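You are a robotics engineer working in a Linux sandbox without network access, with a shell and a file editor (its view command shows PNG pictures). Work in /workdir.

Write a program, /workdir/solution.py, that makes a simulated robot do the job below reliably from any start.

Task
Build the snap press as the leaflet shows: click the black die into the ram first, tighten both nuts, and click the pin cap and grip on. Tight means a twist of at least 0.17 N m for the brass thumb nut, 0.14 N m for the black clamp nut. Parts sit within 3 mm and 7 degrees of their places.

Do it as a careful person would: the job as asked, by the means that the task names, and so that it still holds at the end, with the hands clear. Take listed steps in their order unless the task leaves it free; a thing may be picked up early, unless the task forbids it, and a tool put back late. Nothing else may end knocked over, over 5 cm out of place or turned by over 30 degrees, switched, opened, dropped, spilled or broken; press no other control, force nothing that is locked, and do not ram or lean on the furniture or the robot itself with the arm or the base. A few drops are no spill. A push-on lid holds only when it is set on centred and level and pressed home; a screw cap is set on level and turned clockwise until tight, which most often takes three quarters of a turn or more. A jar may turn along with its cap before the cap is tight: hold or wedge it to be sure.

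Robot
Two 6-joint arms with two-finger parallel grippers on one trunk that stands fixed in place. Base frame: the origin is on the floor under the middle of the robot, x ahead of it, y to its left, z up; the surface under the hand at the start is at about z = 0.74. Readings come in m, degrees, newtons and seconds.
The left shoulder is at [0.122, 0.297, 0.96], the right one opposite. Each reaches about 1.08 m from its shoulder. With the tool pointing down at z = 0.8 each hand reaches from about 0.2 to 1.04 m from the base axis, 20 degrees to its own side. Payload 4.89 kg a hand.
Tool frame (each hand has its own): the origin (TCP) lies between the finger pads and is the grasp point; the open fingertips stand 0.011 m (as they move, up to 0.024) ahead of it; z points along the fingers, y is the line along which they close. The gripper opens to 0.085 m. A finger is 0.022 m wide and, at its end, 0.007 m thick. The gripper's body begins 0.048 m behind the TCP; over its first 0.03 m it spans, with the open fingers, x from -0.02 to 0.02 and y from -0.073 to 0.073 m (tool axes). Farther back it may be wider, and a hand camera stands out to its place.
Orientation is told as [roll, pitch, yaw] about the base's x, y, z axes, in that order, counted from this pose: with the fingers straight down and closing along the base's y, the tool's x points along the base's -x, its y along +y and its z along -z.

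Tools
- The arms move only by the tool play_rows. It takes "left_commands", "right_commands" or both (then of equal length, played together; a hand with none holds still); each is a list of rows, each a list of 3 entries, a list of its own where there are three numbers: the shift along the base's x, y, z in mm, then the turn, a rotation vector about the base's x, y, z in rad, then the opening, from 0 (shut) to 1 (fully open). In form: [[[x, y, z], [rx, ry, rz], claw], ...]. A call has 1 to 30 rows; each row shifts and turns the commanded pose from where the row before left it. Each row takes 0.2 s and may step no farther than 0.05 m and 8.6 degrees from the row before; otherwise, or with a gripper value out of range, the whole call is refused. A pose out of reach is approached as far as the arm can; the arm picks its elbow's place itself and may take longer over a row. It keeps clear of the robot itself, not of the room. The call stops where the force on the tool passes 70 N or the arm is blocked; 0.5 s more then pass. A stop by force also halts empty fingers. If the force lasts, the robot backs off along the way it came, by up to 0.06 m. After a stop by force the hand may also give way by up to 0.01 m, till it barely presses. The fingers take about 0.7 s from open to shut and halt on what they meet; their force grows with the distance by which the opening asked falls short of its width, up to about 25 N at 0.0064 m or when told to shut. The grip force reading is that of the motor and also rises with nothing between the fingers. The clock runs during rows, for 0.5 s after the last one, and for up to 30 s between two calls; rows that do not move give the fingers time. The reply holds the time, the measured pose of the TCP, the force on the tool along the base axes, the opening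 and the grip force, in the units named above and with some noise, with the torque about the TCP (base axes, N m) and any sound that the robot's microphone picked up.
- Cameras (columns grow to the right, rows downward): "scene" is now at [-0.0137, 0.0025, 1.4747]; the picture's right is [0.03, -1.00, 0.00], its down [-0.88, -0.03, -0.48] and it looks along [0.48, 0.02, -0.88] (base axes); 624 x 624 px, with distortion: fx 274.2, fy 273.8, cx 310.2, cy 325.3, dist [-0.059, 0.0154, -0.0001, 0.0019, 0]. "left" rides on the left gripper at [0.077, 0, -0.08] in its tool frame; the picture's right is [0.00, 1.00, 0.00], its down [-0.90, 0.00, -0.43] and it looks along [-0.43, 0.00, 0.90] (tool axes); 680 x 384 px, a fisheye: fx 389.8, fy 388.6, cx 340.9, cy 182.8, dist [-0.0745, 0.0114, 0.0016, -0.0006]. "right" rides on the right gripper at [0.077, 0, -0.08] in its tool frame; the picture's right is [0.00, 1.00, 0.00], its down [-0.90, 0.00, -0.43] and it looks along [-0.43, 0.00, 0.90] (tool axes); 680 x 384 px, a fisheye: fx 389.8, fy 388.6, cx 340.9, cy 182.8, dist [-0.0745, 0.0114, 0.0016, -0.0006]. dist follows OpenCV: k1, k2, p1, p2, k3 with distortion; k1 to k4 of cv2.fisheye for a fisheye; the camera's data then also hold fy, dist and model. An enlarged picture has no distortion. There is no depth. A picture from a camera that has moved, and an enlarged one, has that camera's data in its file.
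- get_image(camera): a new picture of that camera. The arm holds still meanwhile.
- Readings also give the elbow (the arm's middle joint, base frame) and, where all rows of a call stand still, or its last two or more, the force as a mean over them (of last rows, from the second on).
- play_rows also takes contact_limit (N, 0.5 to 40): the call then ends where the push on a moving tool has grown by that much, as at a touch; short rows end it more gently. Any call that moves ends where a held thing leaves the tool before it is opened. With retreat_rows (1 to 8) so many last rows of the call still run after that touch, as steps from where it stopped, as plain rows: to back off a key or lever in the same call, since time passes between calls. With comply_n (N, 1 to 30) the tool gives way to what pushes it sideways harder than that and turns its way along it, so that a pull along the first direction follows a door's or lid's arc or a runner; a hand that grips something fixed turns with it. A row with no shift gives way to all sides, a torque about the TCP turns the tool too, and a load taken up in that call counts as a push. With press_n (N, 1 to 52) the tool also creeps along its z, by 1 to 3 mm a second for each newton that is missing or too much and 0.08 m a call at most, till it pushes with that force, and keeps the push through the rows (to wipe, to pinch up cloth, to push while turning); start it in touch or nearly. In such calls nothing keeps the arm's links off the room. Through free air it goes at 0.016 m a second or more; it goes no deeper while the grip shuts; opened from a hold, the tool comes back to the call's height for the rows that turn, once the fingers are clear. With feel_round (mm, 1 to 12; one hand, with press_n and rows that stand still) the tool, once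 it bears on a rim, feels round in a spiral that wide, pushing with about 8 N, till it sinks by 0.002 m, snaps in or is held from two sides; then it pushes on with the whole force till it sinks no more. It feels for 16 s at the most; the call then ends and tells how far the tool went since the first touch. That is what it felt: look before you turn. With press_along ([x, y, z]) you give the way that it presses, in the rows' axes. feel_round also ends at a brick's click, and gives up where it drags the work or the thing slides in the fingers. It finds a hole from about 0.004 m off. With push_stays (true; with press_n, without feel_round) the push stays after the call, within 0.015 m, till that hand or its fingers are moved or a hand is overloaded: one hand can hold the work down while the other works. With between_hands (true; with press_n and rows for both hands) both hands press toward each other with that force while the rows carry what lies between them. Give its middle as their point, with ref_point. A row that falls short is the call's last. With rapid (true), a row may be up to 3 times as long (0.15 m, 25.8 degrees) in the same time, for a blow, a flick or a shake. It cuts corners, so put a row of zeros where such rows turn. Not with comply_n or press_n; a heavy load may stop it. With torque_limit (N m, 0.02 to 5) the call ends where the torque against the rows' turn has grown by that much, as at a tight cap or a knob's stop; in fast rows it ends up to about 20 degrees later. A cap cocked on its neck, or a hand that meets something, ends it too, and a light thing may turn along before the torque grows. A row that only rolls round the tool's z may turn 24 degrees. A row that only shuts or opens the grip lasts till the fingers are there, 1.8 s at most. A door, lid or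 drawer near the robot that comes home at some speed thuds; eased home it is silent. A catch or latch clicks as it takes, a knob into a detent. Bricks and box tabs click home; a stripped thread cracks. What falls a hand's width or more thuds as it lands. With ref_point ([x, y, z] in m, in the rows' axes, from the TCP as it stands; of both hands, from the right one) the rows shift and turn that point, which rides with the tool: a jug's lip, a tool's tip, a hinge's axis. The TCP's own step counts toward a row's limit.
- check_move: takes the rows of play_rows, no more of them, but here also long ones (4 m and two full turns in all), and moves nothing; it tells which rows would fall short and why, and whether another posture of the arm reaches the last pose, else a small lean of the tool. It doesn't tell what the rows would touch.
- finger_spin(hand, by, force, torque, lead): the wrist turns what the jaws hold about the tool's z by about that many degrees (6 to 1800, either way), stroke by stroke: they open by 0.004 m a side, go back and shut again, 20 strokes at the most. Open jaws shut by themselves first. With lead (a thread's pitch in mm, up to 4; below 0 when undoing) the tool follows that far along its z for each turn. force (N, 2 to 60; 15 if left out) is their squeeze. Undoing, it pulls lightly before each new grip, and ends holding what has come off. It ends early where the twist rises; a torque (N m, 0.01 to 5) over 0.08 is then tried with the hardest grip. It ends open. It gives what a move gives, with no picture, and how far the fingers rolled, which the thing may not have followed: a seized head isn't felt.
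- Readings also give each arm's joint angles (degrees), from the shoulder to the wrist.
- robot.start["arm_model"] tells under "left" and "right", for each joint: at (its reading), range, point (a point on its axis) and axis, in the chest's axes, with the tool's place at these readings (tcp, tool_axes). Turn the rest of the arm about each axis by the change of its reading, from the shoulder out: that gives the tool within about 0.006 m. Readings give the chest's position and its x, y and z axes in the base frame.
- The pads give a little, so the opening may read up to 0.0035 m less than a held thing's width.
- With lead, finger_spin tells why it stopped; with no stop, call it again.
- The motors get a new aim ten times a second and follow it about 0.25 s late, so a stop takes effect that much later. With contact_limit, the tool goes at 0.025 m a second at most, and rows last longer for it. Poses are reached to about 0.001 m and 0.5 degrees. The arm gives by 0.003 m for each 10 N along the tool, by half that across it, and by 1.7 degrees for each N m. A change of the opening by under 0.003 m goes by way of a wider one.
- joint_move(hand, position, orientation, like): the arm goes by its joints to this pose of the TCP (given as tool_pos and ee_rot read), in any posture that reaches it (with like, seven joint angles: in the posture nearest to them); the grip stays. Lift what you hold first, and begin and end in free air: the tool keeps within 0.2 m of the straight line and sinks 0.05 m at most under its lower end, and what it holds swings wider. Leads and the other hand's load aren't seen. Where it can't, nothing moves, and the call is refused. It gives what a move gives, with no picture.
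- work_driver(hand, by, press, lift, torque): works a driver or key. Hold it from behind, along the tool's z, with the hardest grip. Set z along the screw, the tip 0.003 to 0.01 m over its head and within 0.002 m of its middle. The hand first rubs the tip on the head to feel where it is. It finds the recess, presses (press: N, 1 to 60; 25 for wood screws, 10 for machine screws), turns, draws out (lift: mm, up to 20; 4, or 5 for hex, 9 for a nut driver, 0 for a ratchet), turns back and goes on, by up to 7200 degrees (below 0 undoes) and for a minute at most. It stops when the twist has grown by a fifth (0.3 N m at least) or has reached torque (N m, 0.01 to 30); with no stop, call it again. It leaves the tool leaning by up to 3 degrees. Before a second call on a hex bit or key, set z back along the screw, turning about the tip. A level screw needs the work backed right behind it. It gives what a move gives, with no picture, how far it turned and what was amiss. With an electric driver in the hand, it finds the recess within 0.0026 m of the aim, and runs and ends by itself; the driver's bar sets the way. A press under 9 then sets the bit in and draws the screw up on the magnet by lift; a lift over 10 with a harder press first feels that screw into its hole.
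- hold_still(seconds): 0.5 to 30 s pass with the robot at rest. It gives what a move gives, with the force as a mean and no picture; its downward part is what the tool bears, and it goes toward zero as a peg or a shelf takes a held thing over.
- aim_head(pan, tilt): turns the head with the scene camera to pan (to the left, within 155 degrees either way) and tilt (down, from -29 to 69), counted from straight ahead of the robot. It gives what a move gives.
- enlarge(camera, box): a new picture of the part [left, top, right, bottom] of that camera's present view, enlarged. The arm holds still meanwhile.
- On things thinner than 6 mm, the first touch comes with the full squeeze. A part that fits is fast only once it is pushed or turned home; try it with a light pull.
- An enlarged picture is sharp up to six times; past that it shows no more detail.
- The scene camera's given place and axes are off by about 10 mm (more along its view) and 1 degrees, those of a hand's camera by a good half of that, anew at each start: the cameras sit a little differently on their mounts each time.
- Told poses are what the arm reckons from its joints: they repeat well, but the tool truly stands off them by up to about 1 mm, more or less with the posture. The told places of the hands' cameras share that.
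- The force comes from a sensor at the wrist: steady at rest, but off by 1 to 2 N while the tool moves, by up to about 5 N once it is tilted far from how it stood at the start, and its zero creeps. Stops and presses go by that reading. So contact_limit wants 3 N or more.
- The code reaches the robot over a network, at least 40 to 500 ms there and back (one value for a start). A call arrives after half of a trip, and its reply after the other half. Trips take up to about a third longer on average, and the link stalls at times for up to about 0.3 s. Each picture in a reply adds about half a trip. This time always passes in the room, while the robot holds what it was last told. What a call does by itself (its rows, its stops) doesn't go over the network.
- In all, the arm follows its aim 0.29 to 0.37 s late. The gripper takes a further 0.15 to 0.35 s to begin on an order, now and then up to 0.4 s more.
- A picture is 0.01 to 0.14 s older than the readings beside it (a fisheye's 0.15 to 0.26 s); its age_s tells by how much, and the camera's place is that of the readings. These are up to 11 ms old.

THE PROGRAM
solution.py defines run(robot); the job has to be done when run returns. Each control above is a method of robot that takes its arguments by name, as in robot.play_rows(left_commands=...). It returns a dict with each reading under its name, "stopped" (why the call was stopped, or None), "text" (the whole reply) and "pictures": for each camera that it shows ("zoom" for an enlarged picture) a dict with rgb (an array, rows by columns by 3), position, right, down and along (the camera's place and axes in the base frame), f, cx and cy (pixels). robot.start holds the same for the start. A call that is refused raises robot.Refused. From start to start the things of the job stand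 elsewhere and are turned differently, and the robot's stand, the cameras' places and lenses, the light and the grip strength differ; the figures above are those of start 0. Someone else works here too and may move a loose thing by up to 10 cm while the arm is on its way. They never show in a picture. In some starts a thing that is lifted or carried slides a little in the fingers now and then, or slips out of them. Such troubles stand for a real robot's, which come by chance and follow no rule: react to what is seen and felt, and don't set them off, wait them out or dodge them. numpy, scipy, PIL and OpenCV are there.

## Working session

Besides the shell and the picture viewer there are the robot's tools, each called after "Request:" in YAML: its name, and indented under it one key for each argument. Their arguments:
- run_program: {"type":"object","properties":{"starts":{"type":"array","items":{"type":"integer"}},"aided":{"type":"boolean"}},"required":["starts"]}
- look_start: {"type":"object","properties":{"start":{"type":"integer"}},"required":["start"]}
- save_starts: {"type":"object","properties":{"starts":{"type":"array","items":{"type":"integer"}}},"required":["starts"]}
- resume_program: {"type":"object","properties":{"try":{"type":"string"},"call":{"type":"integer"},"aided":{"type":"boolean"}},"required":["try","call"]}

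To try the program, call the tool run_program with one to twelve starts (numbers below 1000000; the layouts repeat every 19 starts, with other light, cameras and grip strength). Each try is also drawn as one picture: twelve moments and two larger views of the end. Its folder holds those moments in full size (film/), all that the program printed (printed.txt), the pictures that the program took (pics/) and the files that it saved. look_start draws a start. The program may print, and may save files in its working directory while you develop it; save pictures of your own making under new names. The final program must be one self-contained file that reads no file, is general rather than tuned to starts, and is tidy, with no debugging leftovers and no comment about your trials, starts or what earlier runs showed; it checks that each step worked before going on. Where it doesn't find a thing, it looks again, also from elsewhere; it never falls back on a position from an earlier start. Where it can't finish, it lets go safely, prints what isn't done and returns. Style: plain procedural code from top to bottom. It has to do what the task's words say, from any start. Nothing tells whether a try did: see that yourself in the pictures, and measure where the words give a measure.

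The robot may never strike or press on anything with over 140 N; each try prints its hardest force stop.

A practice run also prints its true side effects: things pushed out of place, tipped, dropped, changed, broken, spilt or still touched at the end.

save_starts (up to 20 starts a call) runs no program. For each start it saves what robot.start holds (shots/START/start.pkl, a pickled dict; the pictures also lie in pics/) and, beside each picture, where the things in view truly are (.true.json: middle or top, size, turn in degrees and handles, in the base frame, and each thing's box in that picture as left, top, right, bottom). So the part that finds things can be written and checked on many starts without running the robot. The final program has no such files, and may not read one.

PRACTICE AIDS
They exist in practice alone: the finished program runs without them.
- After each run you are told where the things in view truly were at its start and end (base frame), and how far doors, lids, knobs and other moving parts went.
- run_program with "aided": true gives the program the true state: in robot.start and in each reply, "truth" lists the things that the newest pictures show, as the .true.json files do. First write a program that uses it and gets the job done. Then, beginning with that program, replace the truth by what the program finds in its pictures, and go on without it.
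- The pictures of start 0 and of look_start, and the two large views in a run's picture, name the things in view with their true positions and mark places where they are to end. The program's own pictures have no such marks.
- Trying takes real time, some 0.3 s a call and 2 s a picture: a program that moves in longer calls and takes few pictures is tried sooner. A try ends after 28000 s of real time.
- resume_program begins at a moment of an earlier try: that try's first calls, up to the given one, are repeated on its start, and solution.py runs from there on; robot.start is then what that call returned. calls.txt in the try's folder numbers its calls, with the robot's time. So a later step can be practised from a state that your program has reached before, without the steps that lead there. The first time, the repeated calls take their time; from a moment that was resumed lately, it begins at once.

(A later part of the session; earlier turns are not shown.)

```bash
cd /workdir && for s in 209 223; do awk '/== 10 /{p=1} /== 11 /{p=0} p' runs/052_start$s/log.txt | grep -v "play_rows\|push short 3" | sed 's/  */ /g' | cut -c1-200 | grep -A40 "plan lever" | grep "pin\|sight\|lever"; echo; done
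```

```text
 [501 1091s] plan lever ('left', 0, 1, 'last') 6.7s
 [508 1119s] loose lever v76 l 1.16 moved 0.9 [-0.11 -0.81 -0.12] at [ 69.99 -110.81 22. ] tilt 0.1
 [514 1127s] in hand lever v77 l 1.06 mid [-31.47 -0.14 28.1 ] d [-0.31 -0.14 -0.15] [ 0.08 -0.19 -0.12] op 12.2 Fz -2.0 tool [-0. 0.45 -0.01]
 [514 1127s] vantage lever [ 69.61 -45.6 34.94] tool z [ 0.01 0. -1. ] x [-1. 0.01 -0.01]
 [517 1134s] in hand lever v78 l 0.96 mid [-31.49 -0. 28.22] d [-0.03 0.13 0.13] [ 0.02 0.36 -0.2 ] op 12.2 Fz -2.0 tool [-0.22 -0.44 -0.04]
 [518 1134s] sight head v79 s 0.85 n 80 d seat [-0.02 0.5 0.01] [-0.01 -0. 0.1 ]
 [521 1137s] in hand lever v80 l 1.02 mid [-31.38 -0.15 28.22] d [ 0.11 -0.14 -0.01] [0.01 0.18 0.02] op 12.2 Fz -2.1 tool [ 0.23 -0.3 -0.06]
 [530 1155s] fit lever v81 [-12.53 -0.96 158.72] d [ 0.66 -0.01 -0.49] [ 0.01 -0.22 0. ]
 [532 1157s] fit lever v82 [-11.57 -1.07 155.18] d [0.04 0. 0.39] [ 0.02 -0.07 0.01]
 [532 1157s] plan pin ('right', 5, 5, 'stop') 5.2s
 [535 1167s] loose pin v83 l 1.03 moved 0.4 [-0.19 -0.29 -0. ] at [-150.52 -158.61 3.51] tilt 80.3
 [541 1175s] in hand pin v84 l 0.84 mid [-17.33 -0.08 17.42] d [-0.15 -0.08 -0.11] [ 0. -0.13 0.01] op 8.0 Fz -0.8 tool [0.01 0.02 0.2 ]
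 [544 1179s] in hand pin v85 l 0.84 mid [-17.38 -0.13 17.4 ] d [-0.05 -0.05 -0.03] [-0. -0.11 0.03] op 8.0 Fz -0.3 tool [-0.52 -0.28 0.05]
 [555 1195s] loose pin v86 l 0.92 moved 1.2 [0.39 0.55 0.07] at [-154.39 -148.26 3.59] tilt 80.3
 [555 1195s] plan pin ('right', 20, 30, 'last') 0.6s
 [558 1198s] loose pin v87 l 0.83 moved 5.2 [-0.64 -1.82 -0.1 ] at [-155.5 -150.95 7.81] tilt 86.7
 [564 1206s] in hand pin v88 l 0.82 mid [11.21 -0.1 26.32] d [ 0.29 -0.1 0.46] [ 0.01 -0.98 -0.02] op 19.8 Fz 0.0 tool [-0.19 -0.19 0.1 ]
 [564 1206s] vantage pin [0. 0. 0.] tool z [ 0. 0.52 -0.86] x [0. 0.86 0.52]
 [567 1212s] in hand pin v89 l 0.87 mid [11.03 -0.64 26.6 ] d [-0.18 -0.54 0.28] [-0.24 -0.88 0.35] op 19.8 Fz -0.8 tool [-0.51 0.71 0.1 ]
 [568 1212s] sight head v90 s 0.69 n 187 d seat [-1.24 0.61 0.02] [-0.01 -0.01 0.01]
 [633 1310s] slid pin False off [ 2.46 -36.48 0.22] origin [-10.48 -12.75 155.3 ] load [ 0. -0.12 0.35]
 [634 1312s] vantage pin [0. 0. 0.] tool z [ 0. 0.53 -0.85] x [-0.01 0.85 0.53]
 [637 1314s] in hand pin v91 l 0.86 mid [10.82 -1.26 27.13] d [-0.22 -0.62 0.53] [-0.19 -1.63 0.25] op 19.8 Fz -0.6 tool [-0.38 0.27 -0.32]
 [638 1314s] sight head v92 s 0.55 n 178 d seat [0.04 2.03 0.03] [-0.04 0.01 -0.54]
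 [693 1398s] slid pin False off [ 1.52 -37.44 0.37] origin [-11.37 -11.68 155.47] load [-0.18 0.03 0.25]
 [694 1399s] ASIDE pin
 [697 1405s] in hand pin v93 l 0.98 mid [ 8.98 -1.08 26.82] d [-1.83 0.18 -0.31] [ 0.18 -13.53 -0.22] op 19.5 Fz 0.0 tool [-0.12 -0.31 0.14]
 [707 1420s] loose pin v94 l 1.03 moved 0.7 [-0.48 0.13 -0.03] at [-154.11 -299.51 3.52] tilt 80.3
 [707 1420s] plan pin ('right', 20, 30, 'last') 0.5s
 [710 1424s] loose pin v95 l 0.94 moved 0.3 [0.2 0.18 0.01] at [-153.92 -299.31 3.53] tilt 80.3
 [716 1431s] in hand pin v96 l 0.97 mid [11.99 -0.87 23.96] d [ 0.18 -0.87 0. ] [-0.11 0.29 0.19] op 19.5 Fz -0.4 tool [ 0.16 -0. -0.03]
 [716 1431s] vantage pin [0. 0. 0.] tool z [ 0. 0.49 -0.87] x [0.01 0.87 0.49]
 [719 1438s] in hand pin v97 l 1.02 mid [11.88 -0.77 23.88] d [-0.11 0.1 -0.08] [-0.1 0.06 0.18] op 19.5 Fz -0.6 tool [-0.19 0.3 -0.25]
 [720 1438s] sight head v98 s 0.68 n 172 d seat [-0.1 0.2 0.02] [0.01 0. 0.51]
 [725 1452s] slid pin True off [0. 0.93 0.85] origin [-12.9 26.9 155.97] load [ 0.25 -1.42 0.03]

 [520 1204s] plan lever ('right', 0, 0, 'stop') 3.2s
 [523 1215s] loose lever v85 l 1.24 moved 0.7 [ 0.57 -0.03 -0.26] at [ 70.68 -110.03 21.74] tilt 0.0
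 [529 1224s] in hand lever v86 l 1.25 mid [-1.17 -0.34 20.57] d [-0.46 -0.34 -0.14] [ 0.07 0.01 -0.06] op 12.0 Fz -3.0 tool [ 0.37 -0.25 -0.01]
 [533 1233s] in hand lever v87 l 1.15 mid [-0.98 -0.19 20.56] d [ 0.19 0.15 -0.01] [-0.01 0.01 -0.07] op 12.0 Fz -2.3 tool [-0.51 -0.01 0.18]
 [543 1250s] loose lever v88 l 1.04 moved 2.9 [ 0.09 0.14 -1.57] at [ 64.92 278.59 7.2 ] tilt 3.6
 [543 1250s] plan lever ('left', 16, 16, 'last') 0.2s
 [550 1269s] loose lever v89 l 1.11 moved 2.8 [ 0.46 -0.27 1.49] at [ 65.39 278.47 7.97] tilt 0.0
 [556 1278s] in hand lever v90 l 1.15 mid [-20.5 -0.61 30.1 ] d [ 0.66 -0.61 0.42] [-0.04 0.06 -0.18] op 12.0 Fz -3.1 tool [ 0.12 -0.18 -0.23]
 [556 1278s] vantage lever [ 70.04 -44.94 34.98] tool z [ 0.28 0. -0.96] x [-0.96 -0. -0.28]
 [559 1284s] in hand lever v91 l 1.04 mid [-20.55 -0.63 30.17] d [-0.05 -0.01 0.07] [0.01 0.07 0.02] op 12.0 Fz -2.9 tool [-0.19 -0.03 -0.15]
 [560 1284s] sight head v92 s 0.88 n 158 d seat [-0.39 0.32 0.01] [-0.02 0.01 -0.16]
 [563 1288s] in hand lever v93 l 1.14 mid [-20.56 -0.57 30.06] d [-0.01 0.05 -0.1 ] [-0. -0.03 -0.03] op 12.0 Fz -2.7 tool [0.14 0.04 0.09]
 [571 1304s] fit lever v94 [-12.95 0.05 159.08] d [-0.52 -0.01 0.06] [0.01 0.2 0. ]
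 [573 1306s] fit lever v95 [-12.56 0.01 156.49] d [ 0.08 -0.01 0.53] [ 0.01 -0.19 -0.01]
 [575 1308s] fit lever v96 [-12.64 -0.06 155.95] d [-0.18 -0.01 0.06] [ 0.01 -0.11 -0.01]
 [575 1308s] plan pin ('right', 20, 30, 'last') 0.6s
 [578 1315s] loose pin v97 l 0.92 moved 4.6 [-0.99 -0.98 0.02] at [-155.98 -140.47 6.99] tilt 85.5
 [584 1324s] in hand pin v98 l 0.83 mid [11.87 0.09 24.73] d [ 0.73 0.09 -0.53] [-0.07 1.65 0.13] op 20.4 Fz -1.2 tool [-0.5 -0.12 0.31]
 [584 1324s] vantage pin [0. 0. 0.] tool z [-0. 0.48 -0.88] x [-0. 0.88 0.48]
 [587 1330s] in hand pin v99 l 0.79 mid [11.6 0.26 25.12] d [-0.26 0.17 0.39] [-0.08 -1.5 0.13] op 20.0 Fz -1.6 tool [0.2 0.53 0.04]
 [588 1330s] sight head v100 s 0.70 n 192 d seat [-0.29 -0.07 0.01] [0.01 0.01 0.14]
 [654 1436s] slid pin False off [ 2.32 -37.69 -0.48] origin [-10.14 -13.61 155.05] load [-0.55 0.7 -0.06]
 [655 1438s] vantage pin [0. 0. 0.] tool z [-0.01 0.5 -0.87] x [-0.01 0.87 0.5 ]
 [658 1440s] in hand pin v101 l 0.85 mid [10.89 0.05 25.85] d [-0.71 -0.2 0.73] [ 0.06 -2.61 -0.09] op 20.0 Fz -1.7 tool [0.32 0.12 0.18]
 [659 1440s] sight head v102 s 0.61 n 195 d seat [-0.15 2.24 0.02] [-0.04 0. -0.01]
 [664 1455s] slid pin True off [0.23 0.62 0.35] origin [-12.25 26.95 155.9 ] load [ 0.77 -1.86 -1.43]
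```

```bash
cd /workdir && wc -l src/* && cat build.sh && cat src/00_head* src/10_math*
```

```text
    23 src/00_head.py
    68 src/10_math.py
    75 src/20_mesh.py
   150 src/25_parts.py
   243 src/30_vision.py
   394 src/40_arm.py
   105 src/50_survey.py
   264 src/55_find.py
   191 src/60_plan.py
   285 src/70_handle.py
   432 src/80_build.py
    69 src/90_run.py
  2299 total
#!/bin/bash
# build.sh [dev file]: with a dev file, adds the helpers and that file; without, builds the final program
cd /workdir
if [ -n "$1" ]; then cat src/*.py dev/devkit.py "$@" > solution.py; else cat src/*.py > solution.py; fi
python3 -m py_compile solution.py && wc -l solution.py
"""Builds the snap press from its leaflet with two arms.

Every part is found by fitting the edges of its model to camera pictures, gripped where the hand has room, measured
again in the fingers, put in place by feel, and looked at before the next step begins. Lengths are in mm.
"""
import re

import cv2
import numpy as np
from scipy.optimize import least_squares, linear_sum_assignment
from scipy.spatial import ConvexHull, cKDTree
from scipy.spatial.transform import Rotation

X, Y, Z = np.eye(3)
DOWN = np.diag([-1.0, 1.0, -1.0])  # The tool's axes with the fingers straight down.
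HANDS = ("left", "right")
SIDE = {"left": 1, "right": -1}
OTHER = {"left": "right", "right": "left"}
TABLE = 740.0  # The height of the table top.
HOVER = 70.0  # How far before a grasp the hand stops to look.
EDGE = 0.45  # The contrast at which an edge in a picture is half believed.
MAT = np.array([87.0, 107.0, 86.0])  # The green of the board in white light.
S = {}  # All that is known of the robot and the kit; begin() lists it.
# ---------------------------------------------------------------- poses (4 x 4, in mm)

def unit(v):
    v = np.asarray(v, float)
    return v / (np.linalg.norm(v, axis=-1, keepdims=True) + 1e-12)


def turn(axis, degrees):
    return Rotation.from_rotvec(unit(axis) * np.radians(degrees)).as_matrix()


def pose(place=(0, 0, 0), axes=None):
    T = np.eye(4)
    T[:3, 3] = place
    if axes is not None:
        T[:3, :3] = axes
    return T


def inv(T):
    return pose(-T[:3, :3].T @ T[:3, 3], T[:3, :3].T)


def apply(T, points):
    return np.asarray(points, float) @ T[:3, :3].T + T[:3, 3]


def shifted(T, by):
    return pose(T[:3, 3] + by, T[:3, :3])


def turned(T, R, about):
    return pose(about + R @ (T[:3, 3] - about), R @ T[:3, :3])


def nudged(T, step):
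    """T shifted by step[:3] and turned about its own origin by the rotation vector step[3:]."""
    return pose(T[:3, 3] + step[:3], Rotation.from_rotvec(step[3:6]).as_matrix() @ T[:3, :3])


def rotvec(R):
    return Rotation.from_matrix(R).as_rotvec()


def angle(a, b):
    return np.degrees(np.arccos(np.clip(unit(a) @ unit(b), -1, 1)))


def swing(a, b):
    """The least rotation that takes direction a to direction b."""
    axis = np.cross(unit(a), unit(b))
    if np.linalg.norm(axis) < 1e-6:
        axis = np.cross(a, X if abs(unit(a)[0]) < 0.9 else Y)
    return turn(axis, angle(a, b))


def level(degrees):
    return np.array([np.cos(np.radians(degrees)), np.sin(np.radians(degrees)), 0.0])


def heading(v):
    return np.degrees(np.arctan2(v[1], v[0]))


def wrap(degrees):
    return (degrees + 180) % 360 - 180
```

```bash
cd /workdir && cat src/55_find*
```

```text
# ---------------------------------------------------------------- finding parts

def middle(name, T):
    return apply(T, PARTS[name]["centre"])


def grounded(name, T, eye):
    """T slid along the line of sight till the part rests on the board or table."""
    ray = middle(name, T) - eye
    for _ in range(2):
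        points = apply(T, PARTS[name]["skin"])
        least, most = ((points[:, 2] - floor(points, rim)).min() for rim in (3, -3))
        T = shifted(T, -ray * (max(least, 0) + min(most, 0)) / ray[2])
    return T


def tipped(name, T):
    """T tipped as a flat-footed part would lie where it reaches over the board's edge."""
    points, centre = apply(T, PARTS[name]["skin"]), middle(name, T)
    if PARTS[name]["spins"] or np.ptp(floor(points)) < 1:
        return T
    faces = ConvexHull(points - np.outer(floor(points), Z)).equations
    faces = faces[faces[:, 2] < -0.8]
    under = faces[np.argmin((faces[:, :2] @ centre[:2] + faces[:, 3]) / faces[:, 2])]
    return turned(T, swing(under[:3], -Z), centre)


def may_lean(name, T):
    """Whether the part lies over the board's edge or against one of its fittings."""
    points = apply(T, PARTS[name]["skin"])
    heights = np.r_[floor(points, 3), floor(points, -3)]
    low, high = points.min(0)[None], points.max(0)[None]
    return np.ptp(heights) > 1 or box_gap(apply(S["press"], S["fixed"][S["fixed"][:, 2] > 3]), low, high) < 4


def nearest_rest(name, T):
    """The least rotation that would lay the part in one of its resting poses."""
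    down = -T[2, :3]
    ways = PARTS[name]["rests"]
    if PARTS[name]["spins"]:
        ways = [turn(Z, heading(down)) @ way for way in ways]
    return swing(T[:3, :3] @ min(ways, key=lambda way: angle(way, down)), -Z)


def fit(views, name, T, spread, reaches, screens=None):
    """The pose near T that fits the views best; spread is how far off T may be, in mm and degrees (base axes)."""
    centre = pose(middle(name, T))
    moved = lambda x: nudged(centre, x) @ inv(centre) @ T
    spread = np.r_[spread[:3], np.radians(spread[3:])]
    return moved(adjust(lambda x: [(view, PARTS[name]["shape"], moved(x), screens) for view in views], spread, reaches))


def likeness(view, name, T, screens=None, loose=False):
    """About 1 where the picture shows the part at T, and under 0.5 where it does not."""
    info, centre = PARTS[name], middle(name, T)
    scale = pixels_per_mm(view, centre)
    edges = support(view, info["shape"], T, screens, 0.3 + 0.35 / scale + 0.3 * (name == "spring")).mean()
    small = cropped(view, project(view, centre), (1.4 * info["size"] + 6) * scale, min(1, 45 / info["size"] / scale))
    body, colour = silhouette(small, info["shape"], T), hue(small, info["colour"])
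    free = np.ones_like(body) if screens is None else 1 - silhouette(small, dict(tri=screens), np.eye(4))
    halo = (cv2.dilate(body, np.ones((11, 11))) - cv2.dilate(body, np.ones((3, 3)))) * free
    share = lambda shade, mask: (shade * mask).sum() / (mask.sum() + 1)
    filled, spilt, clear = share(colour, body * free), share(colour, halo), share(hue(small, "ground"), halo)
    shown = inside(view, project(view, apply(T, info["skin"]))).mean()
    filled = min(filled * (2.5 if info["colour"] == "steel" else 1.2), 1)
    score = edges + 0.4 * (filled - 1.5 * spilt) - loose * max(0.45 - clear, 0)
    return score * min(shown + 0.15, 1)


def fit_loose(view, name, T, lean, screens):
    """The likeness and the pose of the best fit near T of a loose part that may lean by about so many degrees."""
    info, eye = PARTS[name], view["T"][:3, 3]
    coarse, rise = max(info["size"] / 11, 2), 0 if info["spins"] else 0.01 * lean * info["size"]
    for reaches in ((coarse, coarse, coarse * 0.6), (coarse * 0.6, 1, 0.8, 0.6)):
        T = fit([view], name, grounded(name, T, eye), [5, 5, 0.3 + rise, lean, lean, 10], reaches, screens)
    T = grounded(name, T, eye) if rise < 1 else T
    tilt = np.degrees(np.linalg.norm(rotvec(nearest_rest(name, T))))
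    return likeness(view, name, T, screens, True) - min(tilt, 10) * 0.008, T


def identify(view, name, uv, window, screens=None, guess=None):
    """The likeness and the pose of the best fit of a loose part near the pixel uv; guess is how it lay before."""
    info, eye = PARTS[name], view["T"][:3, 3]
    centred = lambda R, at: grounded(name, pose(spot_at(view, at, S["press"][2, 3]) - R @ info["centre"], R), eye)
    laid = lambda down, yaw: grounded(name, tipped(name, centred(turn(Z, yaw) @ swing(down, -Z), uv)), eye)
    yaws = range(0, 360, 12 if info["spins"] else 8)
    upright = lambda down: info["spins"] and abs(down[2]) > 0.99
    kinds = [[laid(down, yaw) for yaw in ([0] if upright(down) else yaws)] for down in info["rests"]]
    if info["spins"] and any(may_lean(name, T) for kind in kinds for T in kind[::6]):
        tilts = 20, 42, 65, 115, 140
        kinds.append([centred(turn(Z, yaw) @ turn(Y, tilt), uv) for tilt in tilts for yaw in yaws[::2]])
    kind_of = {id(T): k for k, kind in enumerate(kinds) for T in kind}
    poses, centre = sum(kinds, []), middle(name, kinds[0][0])
    ranked = scan(view, info["shape"], info["colour"], info["cloud"], poses, centre, info["size"], window)
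    tried, fits = [], [(-1, kinds[0][0])]
    for rough, T, slide in ranked:
        kind, axes = kind_of[id(T)], T[:3, 2:3] if info["spins"] else T[:3, :3]
        alike = [other for k, other in tried if k == kind]
        novel = len(alike) < (1 if len(tried) > 4 else 3) and all(np.abs(axes - other).max() > 0.3 for other in alike)
        if novel and rough > ranked[0][0] - 0.2:
            tried.append((kind, axes))
            T = centred(T[:3, :3], uv + slide)
            lean = 15 if kind == len(info["rests"]) else 7 if may_lean(name, T) else 0.2
            fits.append(fit_loose(view, name, T, lean, screens))
    if guess is not None:
        fits += [fit_loose(view, name, guess, lean, screens) for lean in (0.2, 7)]
    worth = lambda found: found[0] + 0.08 * (guess is not None and apart(name, found[1], guess) < 8)
    for score, T in sorted(fits, key=worth)[:-3:-1]:
        if not info["spins"] and score > 0.45 and max(found[0] for found in fits) < 1.05 and may_lean(name, T):
            starts = [tipped(name, turned(T, nearest_rest(name, T), middle(name, T)))]
            starts += [turned(T, turn(level(yaw), 12), middle(name, T)) for yaw in range(0, 360, 60)]
            fits += [fit_loose(view, name, start, 7, screens) for start in starts]
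    return max(fits, key=worth)


def blobs(view, colour, known):
    """The middles, in pixels, and the areas, in square mm, of the patches of a colour outside the known mask."""
    scale = pixels_per_mm(view, spot_at(view, np.array(view["rgb"].shape[1::-1]) / 2, S["press"][2, 3]))
    disc = lambda mm: cv2.getStructuringElement(cv2.MORPH_ELLIPSE, (int(mm * scale) | 1,) * 2)
    mask = (hue(view, colour) > 0.5).astype(np.uint8) * (1 - cv2.dilate(known, disc(4)))
    if colour == "steel":
        mask = cv2.morphologyEx(mask, cv2.MORPH_CLOSE, disc(2.5))
    mask = cv2.morphologyEx(cv2.morphologyEx(mask, cv2.MORPH_OPEN, disc(3.5)), cv2.MORPH_CLOSE, disc(7))
    _, _, stats, middles = cv2.connectedComponentsWithStats(mask)
    return [(uv, area / scale ** 2) for uv, area in zip(middles[1:], stats[1:, 4]) if area > 30 * scale ** 2]


def search(view, names, screens=None):
    """Looks for the named parts in an enlarged picture; returns the pose of each that it finds."""
    things = [(FRAME, S["press"]), (FITTINGS, S["press"])] + [(LEAFLET, T) for T in S["leaflets"]]
    things += [(PARTS[name]["shape"], T) for name, T in S["at"].items() if name not in names]
    things += [(dict(tri=screens), np.eye(4))] * (screens is not None)
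    known, found = np.max([silhouette(view, *thing) for thing in things], axis=0), {}
    for colour in sorted({PARTS[name]["colour"] for name in names}):
        kin, spots = [name for name in names if PARTS[name]["colour"] == colour], blobs(view, colour, known)
        scores, poses = np.zeros((len(kin), len(spots))), {}
        for i, j in np.ndindex(scores.shape):
            info, (uv, area) = PARTS[kin[i]], spots[j]
            share = area / np.sort(info["high"] - info["low"])[1:].prod()
            if (0.02 if colour == "steel" else 0.1) < share < 3.5:
                window = info["size"] * (0.9 if colour == "steel" or share < 0.35 else 0.45)
                scores[i, j], poses[i, j] = identify(view, kin[i], uv, window, screens)
        pairs = zip(*linear_sum_assignment(scores * (scores > 0.68), maximize=True))
        for i, j in sorted(pairs, key=lambda ij: -scores[ij]):
            if scores[i, j] > 0.68 and not any(overlap(kin[i], poses[i, j], *other) for other in found.items()):
                found[kin[i]] = poses[i, j]
    return found


def overlap(name, T, other, U):
    """Whether two parts at these poses would take up the same room."""
    near = lambda a, A, b, B: np.linalg.norm(apply(A, PARTS[a]["cloud"]) - middle(b, B), axis=1).min() < 12
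    return near(name, T, other, U) or near(other, U, name, T)


def screens_for(view, *but):
    """The triangles of all that may hide something in the view: frame, fingers and every part but the named ones."""
    things = [(PARTS[name]["shape"], T) for name, T in dict(S["at"], frame=S["press"]).items() if name not in but]
    tri = [apply(T, shape["tri"]) for shape, T in things + [(FITTINGS, S["press"])]]
    for hand, load in S["held"].items():
        T = view["tool"] if hand == view["camera"] else tool(hand)
        tri.append(finger_mesh(hand, T))
        if load and load[0] not in but:
            tri.append(apply(T @ load[1], PARTS[load[0]]["shape"]["tri"]))
    tri = np.vstack(tri)
    uv = project(view, tri)
    return tri[(uv.max(1) > 0).all(1) & (uv.min(1) < view["rgb"].shape[1::-1]).all(1)]


def scene_tiles():
    """Enlarged pictures from the scene camera that cover the board and the table around it."""
    return [close_view("scene", apply(S["press"], corners([x - 150, y - 145, 0], [x + 150, y + 145, 40])), 2)
            for x in (-140, 160) for y in (420, 140, -140, -420)]


def take_stock(view, names):
    """Looks for the named parts in a view, twice, as one part may hide another; returns those not found."""
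    for _ in range(2):
        found = search(view, names, screens_for(view, *names)) if names else {}
        S["at"].update(found)
        names = [name for name in names if name not in found]
        if not found:
            break
    return names


def take_viewpoint(hand, target, distance, yaws, slants):
    """Takes the hand's camera to the first of these viewpoints that it can reach; False if there is none."""
    cloud = obstacles(hand=OTHER[hand])
    for T in (viewpoint(hand, target, distance, yaw, slant) for slant in slants for yaw in yaws):
        if posture(hand, T)[0] > 3 and clearance(hand, T, 85, cloud) > 20 and travel(hand, T):
            set_claw(hand, 85)
            return True
    return False


def wide_view(hand):
    """As much as the hand's camera takes in, without distortion."""
    return close_view(hand, apply(tool(hand), corners([-200, -200, 81], [200, 200, 81])))


def seek(names):
    """Finds the named parts anew: with the scene camera, then with each hand's camera from several places."""
    for name in names:
        S["at"].pop(name, None)
    free = [hand for hand in HANDS if not S["held"][hand]]
    for hand in free:
        park(hand)
    names = take_stock(plan_view(scene_tiles(), [-285, -560], [300, 560], 1.6), names)
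    for x, y in ((-170, 350), (-170, 90), (90, 350), (90, 130), (-60, 540), (-60, 230)):
        for hand in free:
            target = apply(S["press"], [x, SIDE[hand] * y, 0])
            yaws = heading(target - S["arm"][hand]["base"]) + np.array([0, 45, -45, 90, -90, 135, -135])
            if names and take_viewpoint(hand, target, 360, yaws, (8, 20, 32)):
                names = take_stock(wide_view(hand), names)
                park(hand)
    if names:
        raise RuntimeError("not found: " + ", ".join(names))


def locate(names):
    """Seeks those of the named parts whose places are not known."""
    if set(names) - set(S["at"]):
        seek([name for name in names if name not in S["at"]])


def survey():
    """Finds the board, the leaflet and every part, and how the three cameras really sit."""
    for hand in HANDS:
        park(hand)
    order("aim_head", pan=0, tilt=56)
    S["press"] = find_board(whole_view("scene"))
    sight = S["press"][:3, 3] - S["lens"]["scene"]["T"][:3, 3]
    order("aim_head", pan=float(heading(sight)), tilt=float(90 - angle(sight, -Z)))
    view = whole_view("scene")
    S["press"] = find_board(view)
    for depth in (0, 30, -30):
        S["fix"]["scene"] = pose([0, 0, depth])
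        view, = align_scene([view], (20, 14, 10, 7, 5, 4, 3), False)
        tiles = align_scene(scene_tiles(), (5, 3, 2, 1), True)
        if np.concatenate([support(*fixtures(tile, S["press"])[2], 0.6) for tile in tiles]).mean() > 0.6:
            break
    else:
        raise RuntimeError("the board does not look as it should")
    plan = plan_view(tiles, [-285, -560], [300, 560], 1.6)
    S["mat"]["scene"] = tint(plan, mat_points())
    S["leaflets"] = [T for T in [find_leaflet(plan)] if T is not None]
    S["at"] = {name: S["press"] @ T for name, T in CRADLED.items()}
    missing = take_stock(plan, [name for name in PARTS if name not in (*CRADLED, "frame", "ram with die")])
    views = []
    for hand in HANDS:
        set_claw(hand, 85)
        for y, yaw, slant, distance in ((110, 0, 8, 400), (50, -80, 25, 340), (40, 0, 45, 330), (50, 80, 22, 340)):
            target = apply(S["press"], [-40, SIDE[hand] * y, 0])
            if travel(hand, viewpoint(hand, target, distance, SIDE[hand] * yaw, slant)):
                views.append(wide_view(hand))
                S["mat"].setdefault(hand, tint(views[-1], mat_points()))
        park(hand)
    if len(S["mat"]) < 3 or align_hands(views) < 0.25:
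        raise RuntimeError("the hands' cameras do not make out the frame")
    if missing:
        attempt(lambda: seek(missing))
```

```bash
cd /workdir && cat src/70_handle*
```

```text
# ---------------------------------------------------------------- picking up, carrying and setting down

def box_of(name, T, margin=0):
    """The corners of the box round a part."""
    return apply(T, corners(PARTS[name]["low"] - margin, PARTS[name]["high"] + margin))


def aligned(name, T, like):
    """The pose T of a round part, turned about its own axis so as to be nearest to the pose like."""
    if not PARTS[name]["spins"]:
        return T
    return pose(T[:3, 3], swing(like[:3, 2], T[:3, 2]) @ like[:3, :3])


def upending(name, T, like):
    """For a part that is the same either way up, the change that brings its pose T nearest to the pose like."""
    return EITHER_WAY_UP[name] if name in EITHER_WAY_UP and T[:3, 2] @ like[:3, 2] < 0 else np.eye(4)


def apart(name, T, U):
    """How far the points of a part are from each other, at most, between two of its poses."""
    points = PARTS[name]["skin"]
    return np.linalg.norm(apply(aligned(name, T, U), points) - apply(U, points), axis=1).max()


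def look_at_loose(hand, name):
    """Measures a loose part with the hand's camera, or seeks it if it is gone; returns how far off it lay."""
    old = S["at"][name]
    view = close_view(hand, box_of(name, old, 22))
    screens, eye, best = screens_for(view, name), view["T"][:3, 3], (0, old)
    points = apply(old, PARTS[name]["skin"])
    if (points[:, 2] - floor(points, 3)).min() > 4:
        T = fit([view], name, old, [3, 3, 0.7, 0.5, 0.5, 0.5], (4, 3, 2, 1, 0.6, 0.4), screens)
        best = likeness(view, name, T, screens), T
    elif inside(view, project(view, middle(name, old))):
        best = identify(view, name, project(view, middle(name, old)), 8 + 0.15 * PARTS[name]["size"], screens, old)
        lean = 8 if may_lean(name, best[1]) else 0.2
        T = fit([view], name, best[1], [2, 2, 0.4 + 0.15 * lean, lean, lean, 3], (1, 0.7, 0.5, 0.4), screens)
        rest = nearest_rest(name, T)
        if np.linalg.norm(rotvec(rest)) < np.radians(3.5 if PARTS[name]["spins"] else 2):
            T = grounded(name, turned(T, rest, middle(name, T)), eye)
            T = fit([view], name, T, [2, 2, 0.4, 0.2, 0.2, 3], (0.7, 0.5, 0.4), screens)
        best = likeness(view, name, T, screens, True), T
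    T = best[1] @ upending(name, best[1], old)
    if best[0] > (0.6 if apart(name, T, old) < 4 else 0.8):
        S["at"][name] = aligned(name, T, old) if angle(T[:3, 2], old[:3, 2]) < 45 else T
    else:
        del S["at"][name]
        if take_stock(wide_view(hand), [name]):
            seek([name])
    return apart(name, S["at"][name], old)


def holding(hand):
    """Whether the fingers still stand apart by the width of what they took."""
    return -5 < opening_of(hand) - S["width"][hand] < 2.5


def look_in_hand(hand):
    """Measures how the part sits in the fingers, where it may have slid or swung; False if it is gone."""
    name, H = S["held"][hand]
    if not holding(hand):
        S["held"][hand] = None
        ungrip(hand, 4)
        return False
    view = close_view(hand, box_of(name, tool(hand) @ H, 7))
    base, info, pads = view["tool"], PARTS[name], (tip(S["width"][hand]) - 7) * Z
    screens, centre = finger_mesh(hand, base), middle(name, base @ H)
    swung = [base @ turned(H, turn(Y, a), pads) for a in range(-60, 61, 5)]
    ranked = scan(view, info["shape"], info["colour"], info["cloud"], swung, centre, info["size"], 14)[:4]
    down, scale = inv(base)[:3, :3] @ view["T"][:3, 1], pixels_per_mm(view, centre)
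    starts = [(shifted(H, by * Y), [1, 0.5, 0.8, 0.01, 0.04, 0.01]) for by in (0, 1.1, -1.1)]
    starts += [(shifted(H, by * Z), [0.7, 0.7, 4, 0.01, 0.06, 0.01]) for by in (3, 6, -4)]
    starts += [(shifted(inv(base) @ T, down * by[1] / scale), [6, 0.7, 6, 0.01, 0.1, 0.01]) for _, T, by in ranked]
    best, reaches = (0.5, H), (2.5, 2, 1.4, 1, 0.7, 0.5, 0.35, 0.25)
    for start, spread in starts:
        moved = lambda x: nudged(pose(pads), x) @ pose(-pads) @ start
        U = moved(adjust(lambda x: [(view, info["shape"], base @ moved(x), screens)], spread, reaches))
        slip, swing_by = np.abs(apply(U @ inv(H), pads) - pads), np.linalg.norm(rotvec(U[:3, :3] @ H[:3, :3].T))
        score = likeness(view, name, base @ U, screens)
        unmoved = score > 0.75 and spread[2] < 1 and np.hypot(*slip[::2]) < 1.8
        score = score + 0.1 * unmoved - min(slip @ [0.03, 0.01, 0.012] + 0.2 * swing_by, 0.2)
        if score > best[0]:
            best = score, U
    S["held"][hand] = name, best[1]
    return True


def grip(hand, width):
    """Shuts the fingers on something that wide; True if they met it."""
    S["width"][hand] = width
    set_claw(hand, width - 9)
    return holding(hand)


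def ungrip(hand, by=8):
    """Opens the fingers by a little; what they held stays where it is."""
    if S["held"][hand]:
        name, H = S["held"][hand]
        S["at"][name] = tool(hand) @ H
    set_claw(hand, S["width"][hand] + by)
    S["held"][hand], S["width"][hand] = None, 0


def seize(hand, name, g, W):
    """Shuts the fingers on a part with grasp g, the tool about at W; False if it lies otherwise, or is not met."""
    G, width, cloud = grasps(name)[0][g], grasps(name)[1][g], obstacles(name)
    room = lambda spare: min(headroom(W, width + spare, None) + 1,
                             *(clearance(hand, backed(W, by), width + spare, cloud) for by in (0, 14, 35)))
    park(OTHER[hand])
    S["claw"][hand] = width + next((spare for spare, least in ((26, 9), (14, 4), (10, 4)) if room(spare) > least), 7)
    if not get_to(hand, backed(W, HOVER)) or look_at_loose(hand, name) > 4 + 0.04 * PARTS[name]["size"]:
        return False
    T = aligned(name, S["at"][name], W @ inv(G))
    W = shifted(T @ G, max(1.2 - headroom(T @ G, width, 2), 0) * Z)
    if not can_finish(hand, W):
        return False
    play(hand, [backed(W, 24)], stride=30)
    if play(hand, [W], stride=5, contact_limit=7)["stopped"] or not grip(hand, width):
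        back_off(hand, name)
        return False
    del S["at"][name]
    H = inv(tool(hand)) @ T
    H = turned(H, swing(H[:3, :3] @ G[:3, 1], Y), np.zeros(3))
    S["held"][hand] = name, shifted(H, -apply(H, G[:3, 3])[1] * Y)
    return True


def back_off(hand, name):
    """Opens the fingers after a grasp that failed, and looks where the part is now."""
    set_claw(hand, max(S["claw"][hand], opening_of(hand) + 14))
    S["width"][hand] = 0
    play(hand, [backed(S["aim"][hand], HOVER)], stride=25)
    look_at_loose(hand, name)


def seat_of(name, base=None):
    """A part's pose in its place, the way in, and how many mm before its seat it enters."""
    on, offset, way, depth, _ = SEATS[name]
    base = pose_of(on) if base is None else base
    return base @ offset, base[:3, :3] @ way, depth


def pose_of(name):
    return S["press"] if name == "frame" else S["at"][name]


def engaged(name, T):
    """Whether a part at T is in its place, or part of the way in."""
    if name not in SEATS or SEATS[name][0] not in (*S["at"], "frame"):
        return False
    seat, way, depth = seat_of(name)
    aside = np.linalg.norm(np.cross(middle(name, T) - middle(name, seat), way))
    return apart(name, T @ upending(name, T, seat), seat) < depth + 3 and aside < 5


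def draw_out(hand):
    """Draws the held part back out of its place."""
    name, H = S["held"][hand]
    seat, way, depth = seat_of(name)
    shift_by(hand, -(middle(name, tool(hand) @ H) - middle(name, seat)) @ way * way - (depth + 15) * way, 4)


def take(hand, name, g, W):
    """Picks a part up; False if it did not come along."""
    if not seize(hand, name, g, W):
        return False
    W, T = S["aim"][hand], tool(hand) @ S["held"][hand][1]
    S["taken"][hand] = W
    if engaged(name, T):
        draw_out(hand)
    else:
        play(hand, [shifted(W, h * Z) for h in (2, 5, 12, 45)], stride=15)
    if not look_in_hand(hand):
        S["at"][name] = T
        back_off(hand, name)
    return bool(S["held"][hand])


def carry(hand, W):
    """Takes the held part to the tool pose W and measures it there; False if there is no way, or if it fell."""
    name = S["held"][hand][0]
    try:
        arrived = get_to(hand, W)
    except RuntimeError:
        if holding(hand):
            raise
    if look_in_hand(hand):
        return arrived
    seek([name])
    return False


def feel_down(hand):
    """Lowers the held part by small steps till it bears on something, and lets go of it."""
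    name, idle = S["held"][hand][0], force_on(hand)
    for _ in range(18):
        shift_by(hand, -0.55 * Z, rest=2)
        if (force_on(hand) - idle)[2] > 1.4:
            break
    ungrip(hand, 12)
    S["at"][name] = grounded(name, S["at"][name], middle(name, S["at"][name]) + Z)
    play(hand, [backed(S["aim"][hand], 12), backed(S["aim"][hand], HOVER)], stride=15)
    look_at_loose(hand, name)


def set_down(hand, W):
    """Lowers the held part on to the board, the tool about at W, and lets go; False if it is still in the hand."""
    name, H = S["held"][hand]
    T = W @ H
    if carry(hand, shifted(W, 30 * Z)):
        H = S["held"][hand][1]
        T = turned(W @ H, nearest_rest(name, W @ H), middle(name, T))
        if name == "ram with die":  # The flange has to touch first: a push from the side would unlatch the die.
            T = turned(T, swing(T[:3, 2], T[:3, 2] + 0.07 * Z), middle(name, T))
        gap = apply(T, PARTS[name]["skin"])[:, 2].min() - S["press"][2, 3]
        W = shifted(T @ inv(H), (3 - min(gap, headroom(T @ inv(H), S["width"][hand], 3))) * Z)
        play(hand, [shifted(W, h * Z) for h in (6, 4, 2, 0)], stride=5, twist=4, rest=3, contact_limit=7)
        feel_down(hand)
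    return not S["held"][hand]


def lay_aside(hand):
    """Sets what the hand holds down on a free spot, turned as it was when it was taken, or else on what is under it."""
    if S["held"][hand]:
        name, H = S["held"][hand]
        cloud, W = obstacles(), S["taken"][hand]
        spots = sorted(free_spots(name, cloud), key=lambda spot: -SIDE[hand] * (spot - S["press"][:3, 3])[1])
        for spot in spots + [middle(name, W @ H)]:
            there = shifted(W, (spot - middle(name, W @ H)) * [1, 1, 0])
            free = posture(hand, there)[0] > 1 and clearance(hand, there, S["width"][hand] + 12, cloud) > 1
            if free and set_down(hand, there):
                return
        shift_by(hand, (TABLE - tool(hand)[2, 3]) * Z, 3, contact_limit=6)
        feel_down(hand)


def lies_otherwise(name, hands):
    """Looks at a loose part once more, each time from another side; True if it does not lie as was thought."""
    target = middle(name, S["at"][name])
    S["looks"] += 1
    for hand in sorted(hands, key=lambda hand: -SIDE[hand] * target[1]):
        yaws = heading(target - S["arm"][hand]["base"]) + 50 * S["looks"] + np.arange(0, 360, 45)
        if take_viewpoint(hand, target, 250, yaws, (28, 15)):
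            return look_at_loose(hand, name) > 4
    return False


def make_room(name, hands):
    """Moves the nearest loose neighbour of a part that no hand can get at to a free spot."""
    gaps = {other: cKDTree(apply(T, PARTS[other]["cloud"])).query(apply(S["at"][name], PARTS[name]["skin"]))[0].min()
            for other, T in S["at"].items() if other != name and not engaged(other, T)}
    for other in sorted((other for other in gaps if gaps[other] < 75), key=gaps.get):
        leg = plan(other, stopovers(other, obstacles(), hands), hands)
        if leg:
            return take(leg[0], other, *leg[1:3]) and (set_down(leg[0], leg[3]) or lay_aside(leg[0]))
    raise RuntimeError(f"no hand can take the {name} to its place")


def bring(name, goals, pick=True):
    """Gets the part into a hand so that it can go to one of goals(); returns the hand and the tool's pose there.

    Without pick, the part is only laid where a hand can take it up so while the other one is busy at the frame.
    """
    latched, hands = S["clicked"], [hand for hand in HANDS if hand != S["busy"]]
    for _ in range(12):
        locate([name])
        leg = plan(name, goals(), hands, bool(S["busy"]) or not pick)
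        if not leg:
            if not lies_otherwise(name, hands):
                make_room(name, hands)
            continue
        hand, g, W, then, last = leg
        if last and not pick:
            return hand, then
        if take(hand, name, g, W):
            if last:
                return hand, then
            if not set_down(hand, then):
                lay_aside(hand)
        if latched and not S["clicked"]:
            raise RuntimeError(f"a latch came undone as the {name} was moved")
    raise RuntimeError(f"the {name} cannot be picked up")
```

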